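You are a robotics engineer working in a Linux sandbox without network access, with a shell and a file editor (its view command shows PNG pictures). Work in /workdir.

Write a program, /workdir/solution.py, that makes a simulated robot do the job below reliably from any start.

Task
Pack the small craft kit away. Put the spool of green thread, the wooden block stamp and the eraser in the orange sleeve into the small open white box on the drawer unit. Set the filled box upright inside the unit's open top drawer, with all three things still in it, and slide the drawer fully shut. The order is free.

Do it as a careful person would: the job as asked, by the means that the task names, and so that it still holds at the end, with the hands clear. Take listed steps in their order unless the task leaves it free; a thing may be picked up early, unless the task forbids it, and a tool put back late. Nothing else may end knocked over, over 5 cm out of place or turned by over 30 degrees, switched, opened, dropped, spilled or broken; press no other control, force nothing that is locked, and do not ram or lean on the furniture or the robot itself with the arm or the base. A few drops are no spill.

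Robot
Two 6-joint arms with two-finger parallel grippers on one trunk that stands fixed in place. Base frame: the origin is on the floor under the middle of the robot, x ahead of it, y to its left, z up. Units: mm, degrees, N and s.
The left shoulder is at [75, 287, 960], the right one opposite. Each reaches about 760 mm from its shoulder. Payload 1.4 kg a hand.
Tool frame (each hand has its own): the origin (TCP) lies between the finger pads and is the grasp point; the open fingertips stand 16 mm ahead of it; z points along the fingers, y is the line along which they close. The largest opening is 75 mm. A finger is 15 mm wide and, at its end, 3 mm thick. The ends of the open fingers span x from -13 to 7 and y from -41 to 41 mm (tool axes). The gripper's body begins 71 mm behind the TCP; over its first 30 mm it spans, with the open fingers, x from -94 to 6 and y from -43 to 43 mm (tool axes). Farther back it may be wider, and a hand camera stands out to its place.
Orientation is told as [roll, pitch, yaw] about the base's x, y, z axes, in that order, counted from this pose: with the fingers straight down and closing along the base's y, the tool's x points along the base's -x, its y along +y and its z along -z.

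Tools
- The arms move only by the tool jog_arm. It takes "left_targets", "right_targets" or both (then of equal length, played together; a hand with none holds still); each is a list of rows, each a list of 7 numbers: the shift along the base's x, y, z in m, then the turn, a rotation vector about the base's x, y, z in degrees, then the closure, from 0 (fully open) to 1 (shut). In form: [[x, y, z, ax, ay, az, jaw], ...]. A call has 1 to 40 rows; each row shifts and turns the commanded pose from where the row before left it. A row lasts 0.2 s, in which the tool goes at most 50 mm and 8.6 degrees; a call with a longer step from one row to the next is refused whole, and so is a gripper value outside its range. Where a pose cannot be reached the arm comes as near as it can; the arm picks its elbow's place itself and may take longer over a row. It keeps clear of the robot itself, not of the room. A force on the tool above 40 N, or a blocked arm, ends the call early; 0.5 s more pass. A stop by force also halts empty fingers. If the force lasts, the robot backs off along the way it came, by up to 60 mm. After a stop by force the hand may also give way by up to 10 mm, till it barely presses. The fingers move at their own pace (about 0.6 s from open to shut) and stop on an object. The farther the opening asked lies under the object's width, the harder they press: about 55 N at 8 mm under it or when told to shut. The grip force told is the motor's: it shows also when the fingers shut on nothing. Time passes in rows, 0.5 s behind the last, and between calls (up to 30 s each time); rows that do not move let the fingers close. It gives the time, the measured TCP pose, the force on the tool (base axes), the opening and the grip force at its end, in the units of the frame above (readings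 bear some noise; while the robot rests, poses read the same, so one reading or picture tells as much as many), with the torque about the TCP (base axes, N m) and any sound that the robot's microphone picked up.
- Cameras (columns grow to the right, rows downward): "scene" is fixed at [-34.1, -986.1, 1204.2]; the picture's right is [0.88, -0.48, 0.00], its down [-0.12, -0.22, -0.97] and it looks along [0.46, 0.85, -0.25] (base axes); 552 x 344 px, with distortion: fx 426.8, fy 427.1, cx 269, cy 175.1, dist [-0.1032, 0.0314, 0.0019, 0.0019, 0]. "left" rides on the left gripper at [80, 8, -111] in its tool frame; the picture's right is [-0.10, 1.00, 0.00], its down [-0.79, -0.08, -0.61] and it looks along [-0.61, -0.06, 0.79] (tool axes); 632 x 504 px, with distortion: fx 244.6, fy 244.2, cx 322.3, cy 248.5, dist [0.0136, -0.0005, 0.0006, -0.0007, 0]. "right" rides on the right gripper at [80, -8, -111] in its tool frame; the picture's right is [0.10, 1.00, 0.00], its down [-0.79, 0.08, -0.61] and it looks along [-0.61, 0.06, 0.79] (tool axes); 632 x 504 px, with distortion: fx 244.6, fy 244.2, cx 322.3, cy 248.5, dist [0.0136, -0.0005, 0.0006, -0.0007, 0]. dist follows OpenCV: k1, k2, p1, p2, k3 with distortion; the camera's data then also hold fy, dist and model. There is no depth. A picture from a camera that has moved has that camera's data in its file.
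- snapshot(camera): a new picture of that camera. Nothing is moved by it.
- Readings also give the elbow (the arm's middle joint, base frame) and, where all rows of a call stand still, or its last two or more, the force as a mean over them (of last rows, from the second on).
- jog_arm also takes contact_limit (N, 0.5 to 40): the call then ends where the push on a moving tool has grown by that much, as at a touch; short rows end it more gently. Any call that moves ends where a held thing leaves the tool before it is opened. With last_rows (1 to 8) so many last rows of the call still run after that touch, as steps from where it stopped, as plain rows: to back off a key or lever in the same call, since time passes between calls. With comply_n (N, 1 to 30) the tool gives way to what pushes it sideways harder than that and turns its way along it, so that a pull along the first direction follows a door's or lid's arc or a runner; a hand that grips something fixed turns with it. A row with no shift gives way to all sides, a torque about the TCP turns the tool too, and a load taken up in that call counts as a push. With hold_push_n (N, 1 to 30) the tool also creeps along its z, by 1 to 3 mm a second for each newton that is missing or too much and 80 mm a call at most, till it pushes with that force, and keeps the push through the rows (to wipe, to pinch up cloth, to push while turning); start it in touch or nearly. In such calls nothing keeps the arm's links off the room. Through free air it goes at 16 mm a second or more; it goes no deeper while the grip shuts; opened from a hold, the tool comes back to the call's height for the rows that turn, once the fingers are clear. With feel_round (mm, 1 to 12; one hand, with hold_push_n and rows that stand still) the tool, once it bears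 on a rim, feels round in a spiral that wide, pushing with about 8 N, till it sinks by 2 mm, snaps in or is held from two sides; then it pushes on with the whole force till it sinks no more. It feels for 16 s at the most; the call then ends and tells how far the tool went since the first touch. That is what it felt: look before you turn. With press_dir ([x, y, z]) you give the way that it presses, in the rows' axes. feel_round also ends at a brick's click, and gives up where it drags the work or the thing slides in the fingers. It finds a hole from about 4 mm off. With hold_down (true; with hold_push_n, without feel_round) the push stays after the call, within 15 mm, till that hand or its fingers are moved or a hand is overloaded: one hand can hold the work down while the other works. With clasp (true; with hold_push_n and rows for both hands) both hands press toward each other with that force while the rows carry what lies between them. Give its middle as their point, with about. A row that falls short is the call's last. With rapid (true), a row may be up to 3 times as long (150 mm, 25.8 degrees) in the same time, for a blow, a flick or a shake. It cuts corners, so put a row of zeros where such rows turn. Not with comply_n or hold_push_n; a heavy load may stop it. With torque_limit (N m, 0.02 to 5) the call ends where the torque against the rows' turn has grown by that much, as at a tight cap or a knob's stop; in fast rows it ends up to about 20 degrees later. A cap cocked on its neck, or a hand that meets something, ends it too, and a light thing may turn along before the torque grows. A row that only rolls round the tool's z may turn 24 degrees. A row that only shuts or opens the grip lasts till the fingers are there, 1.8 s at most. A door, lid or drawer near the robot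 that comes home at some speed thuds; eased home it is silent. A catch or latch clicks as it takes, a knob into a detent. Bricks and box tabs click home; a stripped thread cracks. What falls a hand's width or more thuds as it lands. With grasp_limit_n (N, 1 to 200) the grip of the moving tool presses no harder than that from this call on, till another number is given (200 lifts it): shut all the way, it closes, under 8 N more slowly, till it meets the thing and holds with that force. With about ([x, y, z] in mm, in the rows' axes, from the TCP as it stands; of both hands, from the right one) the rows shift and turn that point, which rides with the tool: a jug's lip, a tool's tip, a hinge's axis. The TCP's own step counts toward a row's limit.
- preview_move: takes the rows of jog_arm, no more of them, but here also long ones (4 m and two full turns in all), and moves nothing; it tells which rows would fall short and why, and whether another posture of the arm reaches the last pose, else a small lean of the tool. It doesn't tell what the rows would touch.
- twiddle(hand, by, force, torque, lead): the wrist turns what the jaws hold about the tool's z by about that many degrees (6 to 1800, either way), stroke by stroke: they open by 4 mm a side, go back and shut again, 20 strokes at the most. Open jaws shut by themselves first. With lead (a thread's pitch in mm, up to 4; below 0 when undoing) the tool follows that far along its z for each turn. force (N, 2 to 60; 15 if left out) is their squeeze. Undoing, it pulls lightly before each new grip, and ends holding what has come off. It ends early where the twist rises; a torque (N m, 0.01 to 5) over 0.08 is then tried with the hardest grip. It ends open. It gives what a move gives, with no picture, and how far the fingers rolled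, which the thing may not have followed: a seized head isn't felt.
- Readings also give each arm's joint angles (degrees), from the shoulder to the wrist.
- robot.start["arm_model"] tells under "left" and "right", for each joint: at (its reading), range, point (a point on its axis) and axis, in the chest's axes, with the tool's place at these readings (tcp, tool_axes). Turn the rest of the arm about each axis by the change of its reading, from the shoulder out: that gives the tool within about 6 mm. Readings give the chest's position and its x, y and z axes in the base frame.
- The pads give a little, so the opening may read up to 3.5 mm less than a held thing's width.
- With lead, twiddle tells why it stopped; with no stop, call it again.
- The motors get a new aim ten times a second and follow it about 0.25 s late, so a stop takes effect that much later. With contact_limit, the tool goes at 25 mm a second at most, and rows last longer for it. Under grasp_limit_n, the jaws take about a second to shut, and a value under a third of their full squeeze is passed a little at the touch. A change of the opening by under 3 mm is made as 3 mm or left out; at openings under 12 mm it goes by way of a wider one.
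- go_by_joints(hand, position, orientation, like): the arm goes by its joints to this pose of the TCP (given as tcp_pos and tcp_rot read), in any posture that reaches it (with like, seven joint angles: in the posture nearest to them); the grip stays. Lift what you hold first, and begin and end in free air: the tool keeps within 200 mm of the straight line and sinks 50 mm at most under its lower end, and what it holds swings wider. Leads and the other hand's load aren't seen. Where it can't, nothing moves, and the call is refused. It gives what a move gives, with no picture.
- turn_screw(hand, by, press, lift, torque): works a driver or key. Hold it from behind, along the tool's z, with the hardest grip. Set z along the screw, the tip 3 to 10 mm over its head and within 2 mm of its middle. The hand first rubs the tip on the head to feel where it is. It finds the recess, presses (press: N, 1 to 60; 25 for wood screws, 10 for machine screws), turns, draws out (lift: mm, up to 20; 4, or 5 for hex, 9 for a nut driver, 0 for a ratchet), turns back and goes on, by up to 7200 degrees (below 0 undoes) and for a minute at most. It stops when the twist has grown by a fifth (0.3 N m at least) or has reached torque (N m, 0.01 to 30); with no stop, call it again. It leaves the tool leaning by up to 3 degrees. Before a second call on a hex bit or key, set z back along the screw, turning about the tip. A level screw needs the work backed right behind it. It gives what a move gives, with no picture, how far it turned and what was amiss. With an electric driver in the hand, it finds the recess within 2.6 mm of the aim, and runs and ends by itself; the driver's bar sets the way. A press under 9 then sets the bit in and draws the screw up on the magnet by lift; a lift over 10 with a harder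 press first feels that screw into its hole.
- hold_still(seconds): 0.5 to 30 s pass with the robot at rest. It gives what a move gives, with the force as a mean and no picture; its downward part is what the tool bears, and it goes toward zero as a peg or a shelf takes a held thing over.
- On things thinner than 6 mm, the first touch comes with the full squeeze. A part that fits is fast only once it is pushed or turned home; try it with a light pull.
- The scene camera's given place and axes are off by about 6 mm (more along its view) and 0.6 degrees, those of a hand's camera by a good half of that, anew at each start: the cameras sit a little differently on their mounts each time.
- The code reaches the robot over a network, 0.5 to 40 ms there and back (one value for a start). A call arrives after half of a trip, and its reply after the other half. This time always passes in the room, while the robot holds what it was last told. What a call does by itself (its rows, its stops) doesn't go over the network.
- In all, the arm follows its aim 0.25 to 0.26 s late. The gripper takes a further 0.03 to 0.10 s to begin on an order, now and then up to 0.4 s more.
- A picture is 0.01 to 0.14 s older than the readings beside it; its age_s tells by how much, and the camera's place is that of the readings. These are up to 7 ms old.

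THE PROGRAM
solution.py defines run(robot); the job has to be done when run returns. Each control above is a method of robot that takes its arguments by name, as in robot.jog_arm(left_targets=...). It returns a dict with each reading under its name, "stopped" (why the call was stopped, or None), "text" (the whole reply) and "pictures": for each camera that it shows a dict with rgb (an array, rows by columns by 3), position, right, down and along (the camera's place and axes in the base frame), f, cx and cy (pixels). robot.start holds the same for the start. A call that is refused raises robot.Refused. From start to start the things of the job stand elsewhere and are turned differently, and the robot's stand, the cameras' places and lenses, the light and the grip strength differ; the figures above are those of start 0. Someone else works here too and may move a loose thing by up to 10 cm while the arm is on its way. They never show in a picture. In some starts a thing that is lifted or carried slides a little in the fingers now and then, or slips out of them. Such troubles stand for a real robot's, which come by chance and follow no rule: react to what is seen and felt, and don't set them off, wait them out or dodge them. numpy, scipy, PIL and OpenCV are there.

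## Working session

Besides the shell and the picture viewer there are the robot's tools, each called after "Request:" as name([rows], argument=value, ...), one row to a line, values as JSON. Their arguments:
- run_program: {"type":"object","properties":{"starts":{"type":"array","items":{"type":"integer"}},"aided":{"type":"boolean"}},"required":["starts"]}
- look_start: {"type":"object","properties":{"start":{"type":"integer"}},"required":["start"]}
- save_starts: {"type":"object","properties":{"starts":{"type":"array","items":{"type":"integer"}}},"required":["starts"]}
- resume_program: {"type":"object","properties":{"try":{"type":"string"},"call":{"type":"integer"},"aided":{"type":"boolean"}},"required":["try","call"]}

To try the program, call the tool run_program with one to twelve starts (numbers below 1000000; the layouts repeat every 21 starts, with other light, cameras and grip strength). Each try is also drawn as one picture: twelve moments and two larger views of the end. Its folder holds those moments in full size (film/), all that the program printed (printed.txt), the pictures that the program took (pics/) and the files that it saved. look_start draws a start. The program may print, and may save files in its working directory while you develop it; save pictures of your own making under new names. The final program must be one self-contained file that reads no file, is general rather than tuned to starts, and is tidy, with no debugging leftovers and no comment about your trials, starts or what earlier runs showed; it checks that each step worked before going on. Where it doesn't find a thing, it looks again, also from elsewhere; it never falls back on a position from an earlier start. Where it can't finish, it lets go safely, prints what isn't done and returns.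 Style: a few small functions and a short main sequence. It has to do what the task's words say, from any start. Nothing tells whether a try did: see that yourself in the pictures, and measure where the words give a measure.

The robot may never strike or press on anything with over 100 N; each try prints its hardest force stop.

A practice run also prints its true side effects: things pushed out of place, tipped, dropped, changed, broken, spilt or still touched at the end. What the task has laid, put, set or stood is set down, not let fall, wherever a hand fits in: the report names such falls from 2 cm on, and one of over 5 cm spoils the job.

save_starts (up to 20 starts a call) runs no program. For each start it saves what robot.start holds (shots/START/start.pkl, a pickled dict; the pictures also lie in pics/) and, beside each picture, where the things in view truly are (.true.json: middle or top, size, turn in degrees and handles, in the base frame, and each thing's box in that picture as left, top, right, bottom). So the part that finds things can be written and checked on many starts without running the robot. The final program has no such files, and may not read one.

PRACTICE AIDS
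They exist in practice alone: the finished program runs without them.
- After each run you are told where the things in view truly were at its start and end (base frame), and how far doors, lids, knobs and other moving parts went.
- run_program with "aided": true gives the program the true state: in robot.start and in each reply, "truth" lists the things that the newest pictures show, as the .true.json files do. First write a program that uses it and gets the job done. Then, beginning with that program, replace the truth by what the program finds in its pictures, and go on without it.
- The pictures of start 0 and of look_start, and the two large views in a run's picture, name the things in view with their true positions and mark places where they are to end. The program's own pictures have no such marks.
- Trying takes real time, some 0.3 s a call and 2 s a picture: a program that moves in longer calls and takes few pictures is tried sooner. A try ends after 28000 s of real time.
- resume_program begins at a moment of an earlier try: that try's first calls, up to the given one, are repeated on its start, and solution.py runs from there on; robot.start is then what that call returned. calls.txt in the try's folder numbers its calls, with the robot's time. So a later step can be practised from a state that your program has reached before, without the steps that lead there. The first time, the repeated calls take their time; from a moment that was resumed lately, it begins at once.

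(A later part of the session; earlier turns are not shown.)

View /workdir/viz/a.png

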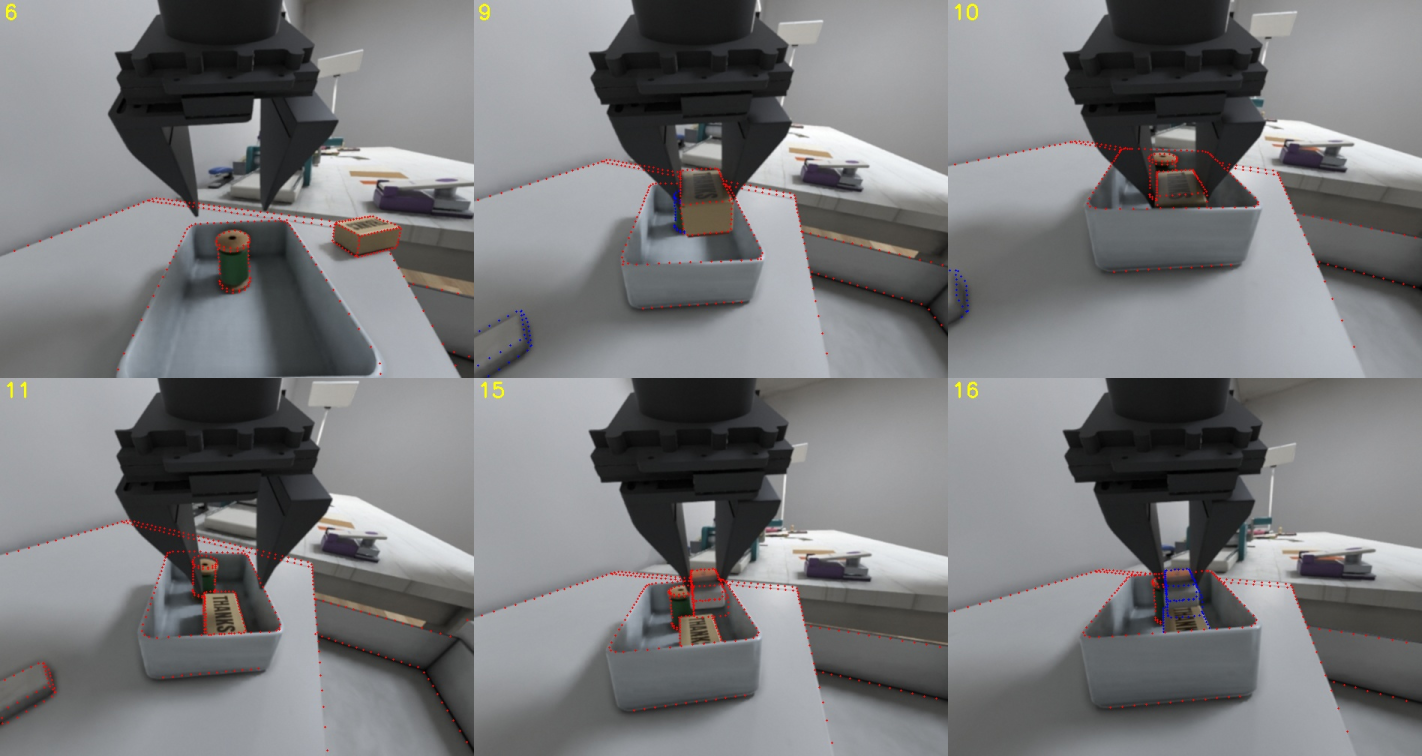

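```bash
cd /workdir && ls && wc -l parts/*.py debug.py && cat parts/p1_shapes.py
```

```text
build.py
core.py
debug.py
dev.py
devfit.py
dv.py
ed.py
kin.py
lg.sh
lib0.py
m.py
parts
pics
rp.py
runs
shots
sim_plan.py
solution.py
start0
tools_mont.py
tools_sum.py
viz
  219 parts/p1_shapes.py
  189 parts/p2_vision.py
  244 parts/p3_arm.py
  220 parts/p4_kit.py
  226 parts/p5_plan.py
  234 parts/p6_task.py
   80 debug.py
 1412 total
"""Pack the craft kit: fill the box, set it in the drawer and shut the drawer.

Lengths are in mm, angles in degrees, poses are 4 x 4 matrices. Unless said otherwise they
are in the frame of the drawer unit: origin in the middle of the top's front edge, x into
the unit, z up. The arm's readings are too rough to grasp by, so each picture of a hand's
camera is matched with the edges of the unit and of the things, which tells where the hand is.
"""
from collections import namedtuple

import cv2
import numpy as np
from scipy.ndimage import map_coordinates
from scipy.optimize import least_squares
from scipy.spatial.transform import Rotation

RNG = np.random.default_rng(0)
UP = (0, 0, 1)
GREEN, ORANGE, WOOD, BLUISH, PALE = range(5)
TOP_HEIGHT = 780                     # of the unit's top above the floor of the room
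DRAWER_FLOOR, BOX_FLOOR, BOX_RIM = -131, 3, 45


class Trouble(Exception):
    """A step did not work."""


# ---------------------------------------------------------------- poses and shapes

def rigid(turn, shift):
    """Poses from rotation matrices and shifts, which are broadcast against each other."""
    turn, shift = np.asarray(turn, float), np.asarray(shift, float)
    out = np.zeros(np.broadcast_shapes(turn.shape[:-2], shift.shape[:-1]) + (4, 4))
    out[..., :3, :3], out[..., :3, 3], out[..., 3, 3] = turn, shift, 1
    return out


def turned(vector):
    vector = np.asarray(vector, float)
    turn = Rotation.from_rotvec(vector.reshape(-1, 3), degrees=True)
    return turn.as_matrix().reshape(vector.shape + (3,))


def level(x=0, y=0, z=0, yaw=0):
    x, y, z, yaw = np.broadcast_arrays(x, y, z, yaw)
    return rigid(turned(yaw[..., None] * np.array(UP)), np.stack([x, y, z], -1))


def nudged(pose, step):
    """The pose shifted by step[:3] and turned about its own origin by step[3:]."""
    step = np.asarray(step, float)
    return rigid(turned(step[..., 3:]) @ pose[..., :3, :3], pose[..., :3, 3] + step[..., :3])


def squared(pose):
    """The pose without its lean: the axis that is nearest to upright is made so."""
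    up = np.argmax(abs(pose[2, :3]))
    lean = np.cross(pose[:3, up] * np.sign(pose[2, up]), UP)
    return nudged(pose, np.r_[0, 0, 0, np.degrees(lean) / np.sinc(np.arcsin(np.linalg.norm(lean)) / np.pi)])


def inverse(pose):
    back = np.swapaxes(pose[..., :3, :3], -1, -2)
    return rigid(back, -(back @ pose[..., :3, 3:])[..., 0])


def moved(pose, points):
    return points @ np.swapaxes(pose[..., :3, :3], -1, -2) + pose[..., None, :3, 3]


def bearing(way):
    return np.degrees(np.arctan2(way[..., 1], way[..., 0]))


def wrapped(angle):
    return (angle + 180) % 360 - 180


def step_between(a, b):
    turn = Rotation.from_matrix(b[:3, :3] @ a[:3, :3].T).as_rotvec(degrees=True)
    return np.r_[b[:3, 3] - a[:3, 3], turn]


def grid(*axes):
    return [a.ravel() for a in np.meshgrid(*axes, indexing="ij")]


def rounded(length, width, radius=0, centre=0):
    """The corners of a rectangle's outline, anticlockwise."""
    corners = []
    for k, (sx, sy) in enumerate([(1, 1), (-1, 1), (-1, -1), (1, -1)]):
        for a in np.radians(90 * k + np.array([11, 34, 56, 79] if radius else [0])):
            corners.append([centre + sx * (length / 2 - radius) + radius * np.cos(a),
                            sy * (width / 2 - radius) + radius * np.sin(a)])
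    return np.array(corners)


class Shape:
    """A rigid body's edges, coloured spots and solid blocks, in its own frame."""

    def __init__(self, step, *blocks):
        self.step, self.blocks = step, np.array(blocks, float).reshape(-1, 2, 3)
        self.edges = np.zeros((0, 13))      # point, direction, two face normals, smooth
        self.spots = np.zeros((0, 7))       # point, normal, colour

    def along(self, a, b):
        count = max(1, round(np.linalg.norm(np.subtract(b, a)) / self.step))
        return np.linspace(a, b, 2 * count + 1)[1::2]

    def line(self, a, b, face=UP, other=None, smooth=False):
        way = np.subtract(b, a) / np.linalg.norm(np.subtract(b, a))
        other = face if other is None else other
        self.edges = np.r_[self.edges, [[*p, *way, *face, *other, smooth] for p in self.along(a, b)]]

    def paint(self, points, face, colour):
        self.spots = np.r_[self.spots, [[*p, *face, colour] for p in points]]

    def prism(self, outline, low, high, colour, ends=(1, 1)):
        """Upright walls round an outline; ends tells whether the lower and upper face are bare."""
        sides = np.roll(outline, -1, 0) - outline
        faces = np.cross(np.c_[sides, 0 * sides[:, 0]], UP) / np.hypot(*sides.T)[:, None]
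        for k, (a, b) in enumerate(zip(outline, outline + sides)):
            self.line([*a, low], [*b, low], faces[k], (0, 0, -ends[0]))
            self.line([*a, high], [*b, high], faces[k], (0, 0, ends[1]))
            self.line([*a, low], [*a, high], faces[k], faces[k - 1], faces[k] @ faces[k - 1] > .7)
            for z in self.along([low], [high])[::2, 0]:
                self.paint(self.along([*a, z], [*b, z])[::2], faces[k], colour)

    def lid(self, outline, z, colour, up=1):
        points = [[*(outline.mean(0) * (1 - k) + c * k), z] for k in (.4, .8)
                  for c in (outline + np.roll(outline, 1, 0)) / 2]
        self.paint(points + [[*(outline.mean(0) * .2 + c * .8), z] for c in outline[::2]], (0, 0, up), colour)


def make_unit():
    unit = Shape(12, [(0, -200, -780), (420, 200, 0)])
    for s in (1, -1):
        unit.line((0, 200.5 * s, 0), (420, 200.5 * s, 0), UP, (0, s, 0))
        unit.line((0, 181.5 * s, 0), (420, 181.5 * s, 0))
        unit.line((0, 200 * s, 0), (0, 200 * s, -120), (-1, 0, 0), (0, s, 0))
    unit.line((-.5, -200, 0), (-.5, 200, 0), UP, (-1, 0, 0))
    unit.line((420, -200, 0), (420, 200, 0))
    unit.line((0, -182, -19), (0, 182, -19), (-1, 0, 0))
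    return unit


def make_drawer():
    """The drawer as it stands when shut: front, handle, walls and floor."""
    drawer = Shape(12, [(0, -180, -140), (19, 180, -22)], [(-45, -70, -90), (0, 70, -72)],
                   [(0, 160, -140), (380, 166, -50)], [(0, -166, -140), (380, -160, -50)],
                   [(0, -166, -140), (380, 166, DRAWER_FLOOR)])
    for s in (1, -1):
        drawer.line((19, 161.5 * s, -50), (330, 161.5 * s, -50))
        drawer.line((19, 161 * s, -130), (330, 161 * s, -130), (0, -s, 0))
        drawer.line((0, 178 * s, -22), (0, 178 * s, -130), (-1, 0, 0), (0, s, 0))
    for x in (0, 15.5):
        drawer.line((x, -178, -22), (x, 178, -22))
    drawer.line((19, -160, -130), (19, 160, -130), (1, 0, 0))
    return drawer


def make_box():
    box = Shape(7, [(62, -50, -22.5), (65, 50, 22.5)], [(-65, -50, -22.5), (-62, 50, 22.5)],
                [(-65, 47, -22.5), (65, 50, 22.5)], [(-65, -50, -22.5), (65, -47, 22.5)],
                [(-65, -50, -22.5), (65, 50, -19.5)])
    box.prism(rounded(128, 98.5, 10), -22.5, 22.5, BLUISH)
    outside = box.edges
    box.prism(rounded(124, 94, 8)[::-1], -19.5, 22.5, BLUISH)
    box.edges = outside
    box.lid(rounded(124, 94, 30), -19.5, BLUISH)
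    return box


def make_eraser():
    eraser = Shape(4, [(-31, -11, -6), (31, 11, 6)])
    for outline, colour in (rounded(38, 22.4, 0, -11.5), ORANGE), (rounded(23, 22, 0, 19), PALE):
        eraser.prism(outline, -6, 5.7, colour)
        eraser.lid(outline, 5.7, colour)
        eraser.lid(outline, -6, colour, -1)
    eraser.spots = eraser.spots[abs(eraser.spots[:, 3]) < .5]
    eraser.edges = eraser.edges[(abs(eraser.edges[:, 0] - 7.5) > .1) | (eraser.edges[:, 6] > -.5)]
    return eraser


def make_stamp():
    stamp = Shape(4, [(-27, -16, -13.5), (27, 16, 13.5)])
    stamp.prism(rounded(53.5, 31.5), -11, 13.5, WOOD)
    stamp.lid(rounded(54, 32), 13.5, WOOD)
    return stamp


def make_spool():
    spool = Shape(4, [(-14, -14, -21.5), (14, 14, 21.5)])
    spool.prism(rounded(26, 26, 13), -14, 14, GREEN, (0, 0))
    spool.edges = spool.edges[spool.edges[:, 5] != 0]
    for s in (1, -1):
        spool.prism(rounded(28, 28, 14), 19.8 * s - 1.4, 19.8 * s + 1.4, WOOD, (s < 0, s > 0))
    spool.spots = spool.spots[spool.spots[:, 6] == GREEN]
    for s in (1, -1):
        spool.lid(rounded(28, 28, 14)[::3], 21.5 * s, WOOD, s)
    return spool


class Body:
    """A shape and where it is believed to be. A loose one has a colour and ways to rest."""

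    def __init__(self, name, shape, pose=None, colour=None, rests=()):
        self.name, self.shape, self.pose, self.colour = name, shape, pose, colour
        self.size = np.ptp(shape.blocks.reshape(-1, 3), axis=0) if len(shape.blocks) else None
        self.rests = [rigid(turned(r), (0, 0, abs(turned(r)[2]) @ self.size / 2)) for r in rests]
        self.doubt = 8                      # how far the pose may be off
        self.inside = None                  # an item's pose in the box's frame, once it is in there
        self.seen = False                   # whether the last picture showed it there

    def height(self, pose=None):
        return abs((self.pose if pose is None else pose)[..., 2, :3]) @ self.size

    def bottom(self):
        return self.pose[2, 3] - self.height() / 2
```

```bash
cd /workdir && cat parts/p2_vision.py parts/p3_arm.py
```

```text
# ---------------------------------------------------------------- seeing

TONES = np.float32([[1 / 3, 1 / 3, 1 / 3], [.5, 0, -.5], [-.25, .5, -.25]]).T     # light, warm, green


def ramp(value, low, high):
    return np.clip((value - low) / (high - low), 0, 1)


def hidden(points, eye, blocks):
    """Whether blocks stand between points (poses, n, 3) and the eye (poses, 3)."""
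    points = np.ascontiguousarray(np.moveaxis(points, -1, 0), np.float32)
    way = 1 / (np.float32(eye.T[..., None]) - points + np.float32(1.3e-3))
    out = np.zeros(way.shape[1:], bool)
    for low, high in np.float32(blocks[..., None, None]):
        a, b = (low + 1 - points) * way, (high - 1 - points) * way
        enter, leave = np.minimum(a, b).max(0), np.maximum(a, b).min(0)
        out |= (enter < leave) & (leave > 0) & (enter < 1)
    return out


class Picture:
    """A picture's thin edges by direction and its colour classes, to match shapes with."""

    def __init__(self, data):
        self.data = data
        self.told = rigid(np.array([data["right"], data["down"], data["along"]]).T, data["position"])
        rgb = cv2.GaussianBlur(np.asarray(data["rgb"], np.float32), (0, 0), .7)
        self.tones = np.log(rgb + 10) @ TONES
        self.free = np.ones(rgb.shape[:2], bool)
        self.find_edges(1.7 * np.log(rgb + 100) @ TONES)
        self.balance(np.zeros((0, 3)))

    def find_edges(self, tones):
        dx, dy = (cv2.Sobel(tones, -1, k, 1 - k, scale=1 / 8) for k in (1, 0))
        ky, kx = np.mgrid[-6:7, -6:7]
        ways = [(np.float32(np.cos(a)), np.float32(np.sin(a))) for a in np.arange(12) * np.pi / 12]
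        slopes = []
        for c, s in ways:
            kernel = np.exp(-2 * (kx * c + ky * s) ** 2 - .1 * (ky * c - kx * s) ** 2)
            slope = cv2.filter2D(dx * c + dy * s, -1, kernel / kernel.sum())
            slopes.append(np.sqrt(np.einsum("ijk,ijk->ij", slope, slope)))
        self.slopes = np.array(slopes)
        floor, best = 2.2 * np.median(self.slopes[:, ::4, ::4]) + .001, self.slopes.max(0)
        y, x = np.indices(best.shape, np.float32)
        edges = []
        for (c, s), slope in zip(ways, slopes):
            a, b, far_a, far_b = (cv2.remap(slope, x + t * c, y + t * s, 1) for t in (1, -1, 2.5, -2.5))
            edges.append((slope >= np.maximum(a, b)) & (slope > .9 * best)
                         & (slope > 1.25 * np.minimum(far_a, far_b) + floor))
        self.to_edge = np.array([cv2.distanceTransform(np.uint8(~e), cv2.DIST_L2, 5) for e in edges])

    def balance(self, white):
        """Classify the colours, taking the points white (camera frame) to be neutral."""
        x, y, seen = self.cells(white)
        sample = self.tones[y[seen], x[seen]] if seen.sum() > 40 else self.tones[self.tones[..., 0] > 4.4]
        neutral = np.median(sample, 0) if len(sample) else np.array([5, 0, 0])
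        light, warm, green = np.moveaxis(self.tones - np.float32(neutral), -1, 0)
        self.colours = np.array([
            ramp(green - warm / 4, .035, .065) * ramp(warm, -.12, -.06),
            ramp(warm - 4 * green, .22, .3),
            ramp(warm - green, .025, .055) * ramp(warm - 4 * green, .29, .22),
            ramp(warm - green, -.006, -.02) * ramp(green, .05, .03) * ramp(light, -1.7, -1.4),
            ramp(abs(warm), .15, .08) * ramp(light, -1.6, -1.2)])

    def pixels(self, points):
        data = self.data
        k1, k2, p1, p2 = data["dist"][:4]
        depth = np.maximum(points[..., 2], 1)
        x, y = points[..., 0] / depth, points[..., 1] / depth
        r2 = np.minimum(x * x + y * y, 4)
        gain = 1 + k1 * r2 + k2 * r2 * r2 + 2 * p1 * y + 2 * p2 * x
        return data["f"] * (x * gain + p2 * r2) + data["cx"], data["fy"] * (y * gain + p1 * r2) + data["cy"]

    def rays(self, colour):
        """The lines of sight to the pixels of a colour, in the camera's frame."""
        y, x = np.nonzero((self.colours[colour] > .6) & self.free)
        keep = RNG.permutation(len(x))[:20000]
        data = self.data
        flat = np.c_[(x[keep] - data["cx"]) / data["f"], (y[keep] - data["cy"]) / data["fy"]]
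        return np.c_[flat / (1 + data["dist"][0] * (flat ** 2).sum(1))[:, None], np.ones(len(flat))]

    def cover(self, mask, points):
        corners = np.transpose(self.pixels(points[points[:, 2] > 10])).clip(-2000, 2000)
        if len(corners):
            cv2.fillConvexPoly(mask, cv2.convexHull(np.int32(corners + .5)), 1)

    def cells(self, points):
        rows, columns = self.free.shape
        x, y = self.pixels(points)
        seen = (points[..., 2] > 15) & (x > 2) & (x < columns - 3) & (y > 2) & (y < rows - 3)
        x, y = (np.where(seen, v + .5, 0).astype(int) for v in (x, y))
        return x, y, seen & self.free[y, x]

    def view(self, marks, poses, eye, screens):
        """Where a shape's edges or spots lie in the picture at these poses, and whether they show."""
        relative = inverse(eye) @ poses
        points = moved(relative, marks[:, :3])
        x, y, seen = self.cells(points)
        own_eye = inverse(relative)[:, :3, 3]
        faces, least = [marks[:, 6:9], marks[:, 9:12]], 0
        if marks.shape[1] == 7:
            faces, least = [marks[:, 3:6]], .15 * np.linalg.norm(own_eye, axis=1)[:, None]
        facing = sum(own_eye @ f.T > (marks[:, :3] * f).sum(1) + least for f in faces)
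        facing = (facing == 1) | ((facing == 2) & (marks[:, -1] == 0))
        seen &= facing
        for blocks, pose in screens:
            frame = np.eye(4)[None] if pose is None else inverse(pose) @ poses
            seen &= ~hidden(moved(frame, marks[:, :3]), moved(frame, own_eye[:, None])[:, 0], blocks)
        return points, x, y, seen, facing

    @staticmethod
    def normals(edges, points, turn):
        way = edges[:, 3:6] @ np.swapaxes(turn, -1, -2)
        flat = way[..., :2] * points[..., 2:] - points[..., :2] * way[..., 2:]
        angle = np.arctan2(flat[..., 0], -flat[..., 1])
        return angle, np.rint(angle * 12 / np.pi).astype(int) % 12

    def edge_match(self, edges, poses, eye, screens, reach):
        points, x, y, seen, facing = self.view(edges, poses, eye, screens)
        _, way = self.normals(edges, points, (inverse(eye) @ poses)[:, :3, :3])
        return np.exp(-.5 * (self.to_edge[way, y, x] / reach) ** 2) * seen, seen, facing

    def colour_match(self, spots, poses, eye, screens):
        _, x, y, seen, facing = self.view(spots, poses, eye, screens)
        return self.colours[spots[:, 6].astype(int), y, x] * seen, seen, facing

    def score(self, shape, poses, eye, screens, reach):
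        match, seen, _ = self.edge_match(shape.edges, poses, eye, screens, reach)
        colour, shown, _ = self.colour_match(shape.spots, poses, eye, screens)
        return (match - .3 * seen).sum(1) + (colour - .5 * shown) @ np.where(shape.spots[:, 6] == BLUISH, .3, 1)

    def pairs(self, edges, pose, eye, screens, reach):
        """Edge points that have an edge of the picture near them, with that edge's line."""
        points, _, _, seen, _ = self.view(edges, pose[None], eye, screens)
        edges, points = edges[seen[0]], points[seen]
        angle, way = self.normals(edges, points, (inverse(eye) @ pose)[:3, :3])
        (x, y), c, s = self.pixels(points), np.cos(angle), np.sin(angle)
        steps = np.arange(-reach, reach + .01, .25)[:, None]
        where = [way + 0 * steps, y + steps * s, x + steps * c]
        on_edge = map_coordinates(self.to_edge, where, order=1, cval=9) < 1.2
        slope = map_coordinates(self.slopes, where, order=1) * on_edge * np.exp(-(steps / 6) ** 2)
        weight = slope ** 2 * (abs(steps - steps[slope.argmax(0), 0]) <= 1)
        offset = (weight * steps).sum(0) / (weight.sum(0) + 1e-12)
        return np.c_[edges[:, :3], c, s, x * c + y * s + offset][slope.max(0, initial=0) > 0]


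def climb(score, pose, doubt, reaches, count=250):
    """The best scoring pose near this one, by drawing ever nearer round the best of each round."""
    mean, spread = np.zeros(6), np.eye(6)
    for reach in reaches:
        steps = RNG.multivariate_normal(mean, spread, count)
        value = score(nudged(pose, steps * doubt), reach) - (steps ** 2 * (np.array(doubt) > 0)).sum(1)
        best = steps[np.argsort(-value)[:count // 12]]
        mean, spread = best.mean(0), 1.6 * np.cov(best.T) + 4e-4 * np.eye(6)
    return nudged(pose, mean * doubt)


def screens_of(body, bodies):
    """What may hide parts of a body: its own blocks, if it is hollow, and the other bodies."""
    own = [(body.shape.blocks, None)] if len(body.shape.blocks) > 1 else []
    return own + [(b.shape.blocks, b.pose) for b in bodies if b is not body]


def refine(picture, mount, bodies, poses, priors, doubts):
    """Fit the poses of the tool and of the bodies together to the edges, each held by its prior."""
    doubts = np.array(doubts, float)
    free = doubts > 0
    steps = np.array([step_between(prior, pose) for prior, pose in zip(priors, poses)]) / np.where(free, doubts, 1)

    def posed(values):
        steps[free] = values
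        return nudged(np.array(priors), steps * doubts)

    def misfit(values):
        tool, *places = posed(values)
        out = [values]
        for place, pair in zip(inverse(tool @ mount) @ places, pairs):
            x, y = picture.pixels(moved(place, pair[:, :3]))
            out.append(np.arctan(x * pair[:, 3] + y * pair[:, 4] - pair[:, 5]) * .6)
        return np.concatenate(out)

    screens = [screens_of(body, bodies) for body in bodies]
    for reach in (3, 2, 2):
        pairs = [picture.pairs(body.shape.edges, pose, poses[0] @ mount, screen, reach)
                 for body, pose, screen in zip(bodies, poses[1:], screens)]
        poses = posed(least_squares(misfit, steps[free], max_nfev=8).x)
    return poses

# ---------------------------------------------------------------- the arms

SAFE_HEIGHT = 62                     # all that travels stays this far above the unit's top
EMPTY = 1.2                          # fingers that shut farther than this hold nothing
SAG = 18                             # how far a soft arm may sink once it moves
WIDE_DOUBT = np.repeat([11, 3.3], 3)  # of a hand's pose by the readings alone
LONGEST = 510                        # from shoulder to wrist, just short of a straight arm
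FINGER = np.array([(16, -5, 5, 3), (0, -19, 7, 5.5), (-14, -36, 7, 8.5), (-30, -56, 7, 15),
                   (-41, -94, 7, 20), (-55, -94, 7, 24), (-72, -94, 7, 23)])   # z, front, rear, thickness
OUTLINE = [[(5, -41.2, 16.5), (7, -42.3, -4.1), (7, -52.2, -32.1), (7, -60.8, -52)],
           [(5, 40.5, 16.2), (7, 44.9, -14.5), (7, 57.7, -44.8), (7, 60.4, -52.8), (7, 60.6, -69.7)],
           [(-2, -37.8, 16), (-19, -38.3, 0), (-56, -42.8, -30.3)],
           [(-2, 37.7, 16), (-19, 37.9, 0), (-52, 41.2, -27.4)],
           [(7, -16, -75.6), (7, 1, -75.6)], [(7, 7, -65.5), (7, 24, -65.5)],
           [(7, -59.9, -65.3), (7, -37.9, -80.1)],
           [(7, 59.5, -72.9), (7, 42.9, -85.3)]]       # of the open left hand, as its camera sees it


def hand(heading, tilt, place=(0, 0, 0), roll=0):
    """A tool pose whose fingers lean by tilt from straight down toward the heading."""
    lean = turned(np.multiply.outer(tilt, (0, -1, 0)))
    turn = (level(yaw=heading)[..., :3, :3] @ lean @ level(yaw=roll)[..., :3, :3]) * (-1, 1, -1)
    return rigid(turn, place)


def finger_points(gap, side):
    z, front, rear, thick = FINGER.T
    edges = [np.c_[x, side * (gap / 2 + t), z] for x in (front, rear) for t in (0 * thick, thick)]
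    return np.concatenate([np.linspace(a, b, int(np.linalg.norm(b - a) / 10) + 1, endpoint=False)
                           for edge in edges for a, b in zip(edge, edge[1:])])


def hand_balls(gap, side):
    """Balls (x, y, z, radius) that cover the hand, its camera and the wrist."""
    fingers = np.r_[finger_points(gap, 1), finger_points(gap, -1)]
    body = [(x, y, -76, 8) for x in (-90, -44, 3) for y in (-43, -15, 15, 43)]
    camera = [(x, 8 * side + y, z, 5) for x, z in [(72, -117), (88, -105), (84, -133), (100, -121)]
              for y in (-13, 0, 13)] + [(x, 0, -115, 12) for x in (10, 30, 50)]
    wrist = [(-44, 0, -110, 36), (-44, 0, -166, 55), (-44, 0, -240, 55)]
    return np.r_[np.c_[fingers, 0 * fingers[:, 0]], body, camera, wrist]


class Arm:
    """One arm. Its poses are true ones: the readings put right by what the last picture showed."""

    def __init__(self, robot, name, base):
        self.robot, self.name, self.base = robot, name, base
        self.side = 1 if name == "left" else -1
        self.shoulder = np.array([60., 300 * self.side, 960])
        self.foot = moved(base, self.shoulder[None])[0]
        self.error_turn, self.error_shift, self.sighted_at = np.eye(3), np.zeros(3), None
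        self.jaw, self.mount = 0., None
        self.load, self.grip, self.taken_at = None, None, None
        self.take(robot.start)

    def take(self, reply):
        turn = Rotation.from_euler("xyz", reply[self.name + "_tcp_rot"], degrees=True).as_matrix()
        self.reading = rigid(turn * (-1, 1, -1), reply[self.name + "_tcp_pos"])
        self.gap, self.force = reply[self.name + "_finger_gap"], np.array(reply[self.name + "_contact_force"])

    def wrist(self, reading):
        return reading[..., :3, 3] - reading[..., :3, :3] @ (44, 0, 166.3) - self.shoulder

    def error(self, reading):
        swing = level(yaw=bearing(self.wrist(reading)))[..., :3, :3]
        return swing @ self.error_turn @ np.swapaxes(swing, -1, -2)

    @property
    def pose(self):
        turn = self.error(self.reading) @ self.reading[:3, :3]
        return self.base @ rigid(turn, self.reading[:3, 3] + self.error_shift)

    def correct(self, pose):
        pose = inverse(self.base) @ pose
        swing = level(yaw=bearing(self.wrist(self.reading)))[:3, :3]
        self.error_turn = swing.T @ pose[:3, :3] @ self.reading[:3, :3].T @ swing
        self.error_shift, self.sighted_at = pose[:3, 3] - self.reading[:3, 3], self.reading

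    def doubt(self):
        """How far the pose may be off, which grows with the way gone since the last picture."""
        if self.sighted_at is None:
            return WIDE_DOUBT
        step = step_between(self.sighted_at, self.reading)
        way = min(np.linalg.norm(step[:3]) / 400 + np.linalg.norm(step[3:]) / 90, 1)
        return np.repeat([1.7 + 3.3 * way, .4 + way], 3)

    def reading_for(self, pose):
        pose = inverse(self.base) @ pose
        turn = np.swapaxes(self.error(pose), -1, -2) @ pose[..., :3, :3]
        return rigid(turn, pose[..., :3, 3] - self.error_shift)

    def joints(self, reading):
        """The distance from shoulder to wrist, and the least angle left to the joints' limits."""
        wrist = self.wrist(reading)
        local = level(yaw=-bearing(wrist))[..., :3, :3] @ reading[..., :3, :3]
        pitch = np.arctan2(local[..., 0, 2], local[..., 2, 2]) % (2 * np.pi)
        out = np.hypot(wrist[..., 0], wrist[..., 1]) - 20 - 74 * np.sin(pitch)
        up = wrist[..., 2] - 74 * np.cos(pitch)
        length = np.hypot(out, up)
        bend = np.arccos(np.clip((length ** 2 - 264 ** 2 - 252.2 ** 2) / (2 * 264 * 252.2), -1, 1))
        lift = np.arctan2(out, up) - np.arctan2(252.2 * np.sin(bend), 264 + 252.2 * np.cos(bend))
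        roll = np.arctan2(local[..., 1, 0], local[..., 1, 1])
        angles = np.degrees([lift, bend, pitch - lift - bend, np.arcsin(local[..., 1, 2].clip(-1, 1)), roll])
        left = [115 - angles[0], 150 - angles[1], 86 - abs(angles[2] - 13.8), 70 - abs(angles[3]), 114 - abs(angles[4])]
        return length, np.min(left, 0)

    def slack(self, pose):
        """How far within the arm's reach the poses are, roughly in mm."""
        length, angle = self.joints(self.reading_for(pose))
        return np.minimum(LONGEST - length, 3 * angle)

    def within_reach(self, pose):
        """The reading for a pose, drawn in toward the shoulder if it is too far out."""
        reading = self.reading_for(pose)
        for _ in range(3):
            out = self.wrist(reading) * (1, 1, 0)
            reading[:3, 3] -= out / np.linalg.norm(out) * max(self.joints(reading)[0] - LONGEST - 2, 0)
        return reading

    def balls(self, gap=None):
        balls = hand_balls(self.gap if gap is None else gap, self.side)
        return balls if self.load is None else np.r_[balls, thing_balls(self.load, self.grip)]

    def raised(self, pose, balls=None):
        balls = self.balls() if balls is None else balls
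        lowest = (pose[..., 2, :3] @ balls[:, :3].T - balls[:, 3]).min(-1) + pose[..., 2, 3]
        return level(z=np.maximum(SAFE_HEIGHT - lowest, 0)) @ pose

    def jog(self, rows, **options):
        """Play rows of shifts and turns. Tells why it stopped, if it did."""
        for first in range(0, len(rows), 40):
            part = [[*map(float, row[:3] / 1000), *map(float, row[3:]), self.jaw] for row in rows[first:first + 40]]
            reply = self.robot.jog_arm(**{self.name + "_targets": part}, **options)
            self.take(reply)
            if reply["stopped"]:
                return reply["stopped"]

    def follow(self, poses, pace=35, **options):
        rows, last = [], self.reading
        for pose in poses:
            reading = self.within_reach(pose)
            step, last = step_between(last, reading), reading
            count = int(max(np.linalg.norm(step[:3]) / pace, np.linalg.norm(step[3:]) * 5 / pace)) + 1
            rows += [step / count] * count
        return self.jog(rows, **options)

    def go(self, poses, pace=35):
        stopped = self.follow(poses, pace if self.load is None else min(pace, 22))
        if stopped:
            raise Trouble(f"the {self.name} arm stopped: {stopped}")

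    def settle(self, pose, close=1.5, tries=3):
        """The soft joints stop short, so ask again for what is missing. Returns the distance left."""
        for k in range(tries + 1):
            step = step_between(self.reading, self.within_reach(pose))
            if k == tries or (np.linalg.norm(step[:3]) < close and np.linalg.norm(step[3:]) < close):
                return np.linalg.norm(step[:3])
            self.go([pose], 12)

    def upright_way(self, pose):
        rise = pose[2, 3] - self.pose[2, 3]
        return [level(z=-rise * k) @ pose for k in np.linspace(1, 0, int(abs(rise) / 20) + 2)[1:]]

    def lower(self, pose):
        if self.pose[2, 3] > pose[2, 3] + 4:
            self.go(self.upright_way(pose), 15)
            if self.settle(pose, tries=1) > 12:
                raise Trouble(f"something is in the {self.name} hand's way")
        self.settle(pose)

    def rise(self):
        top = self.raised(self.pose)
        for _ in range(3):
            if top[2, 3] > self.pose[2, 3] + 12:
                self.go(self.upright_way(level(z=18) @ top), 20)

    def travel(self, pose, close=4):
        """Go above a pose at a safe height. The hand swings round by way of pointing outward."""
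        self.rise()
        ends, headings = [self.pose, self.raised(pose)], []
        for end in ends:
            outward = bearing(end[:3, 3] - self.foot)
            headings.append(wrapped(bearing(end[:3, 2] - end[:3, 0]) - outward))
            headings[-1] += wrapped(outward - bearing(self.base[:3, 0]))
        first, last = (rigid(level(yaw=-h)[:3, :3] @ e[:3, :3], e[:3, 3]) for e, h in zip(ends, headings))
        step, swing = step_between(first, last), headings[1] - headings[0]
        count = int(max(np.linalg.norm(step[:3]) / 20, (np.linalg.norm(step[3:]) + abs(swing)) / 4)) + 1
        way = [self.raised(nudged(nudged(first, step * k), (0, 0, 0, 0, 0, headings[0] + swing * k)))
               for k in np.linspace(0, 1, count + 1)[1:]]
        self.go([level(z=SAG) @ between for between in way[:-1]] + way[-1:])
        self.settle(ends[1], close, 2)

    def park(self):
        x, y, _ = self.reading[:3, 3]
        if x > 420 or y * self.side < 240:
            self.travel(self.base @ hand(0, 0, (290, 280 * self.side, 1016)), 30)

    def open(self, gap):
        jaw = float(1 - min(gap, 75) / 75)
        if jaw != self.jaw:
            self.jaw = jaw
            self.jog(np.zeros((3, 6)))

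    def rest(self):
        self.take(self.robot.hold_still(seconds=.5))

    def snapshot(self):
        """A picture taken at rest, with the hand masked out. The first one tells how the camera sits."""
        self.rest()
        picture = Picture(self.robot.snapshot(camera=self.name)["pictures"][self.name])
        if self.mount is None:
            self.mount = self.find_mount(picture)
        mask = np.zeros(picture.free.shape, np.uint8)
        palm = np.array(grid((-94, 7), (-47, 47), (-66, -95))).T
        fingers = [finger_points(self.gap, s) for s in (1, -1)]
        for part in [palm] + [f[keep] for f in fingers for keep in (f[:, 2] >= -14, f[:, 2] <= -14)]:
            picture.cover(mask, moved(inverse(self.mount), part))
        picture.free = cv2.dilate(mask, np.ones((7, 7))) == 0
        return picture

    def find_mount(self, picture):
        outline = Body("hand", Shape(2.5), np.eye(4))
        for line in OUTLINE:
            line = np.array(line) * (1, self.side, 1)
            for a, b in zip(line, line[1:]):
                outline.shape.line(a, b, (1, 0, 0))

        def score(mounts, reach):
            return picture.edge_match(outline.shape.edges, inverse(mounts), np.eye(4), [], reach)[0].sum(1)

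        doubt = np.array([4, 2.5, 4, .3, .3, .3])
        told = inverse(self.reading) @ picture.told
        tries = np.array([climb(score, told, doubt, (9, 7, 5, 4, 3, 2, 2, 1.5, 1.5)) for _ in range(3)])
        poses = [tries[score(tries, 1.2).argmax()], outline.pose]
        return refine(picture, np.eye(4), [outline], poses, poses, [doubt / 2, 0 * doubt])[0]


def thing_balls(thing, pose):
    x, y, z = thing.size / 2
    underside = np.array(grid(np.arange(12 - x, x - 8, 18), np.arange(12 - y, y - 8, 18), [-z])).T
    points = moved(pose, np.r_[thing.shape.edges[::3, :3], underside])
    return np.c_[points, 0 * points[:, 0]]
```

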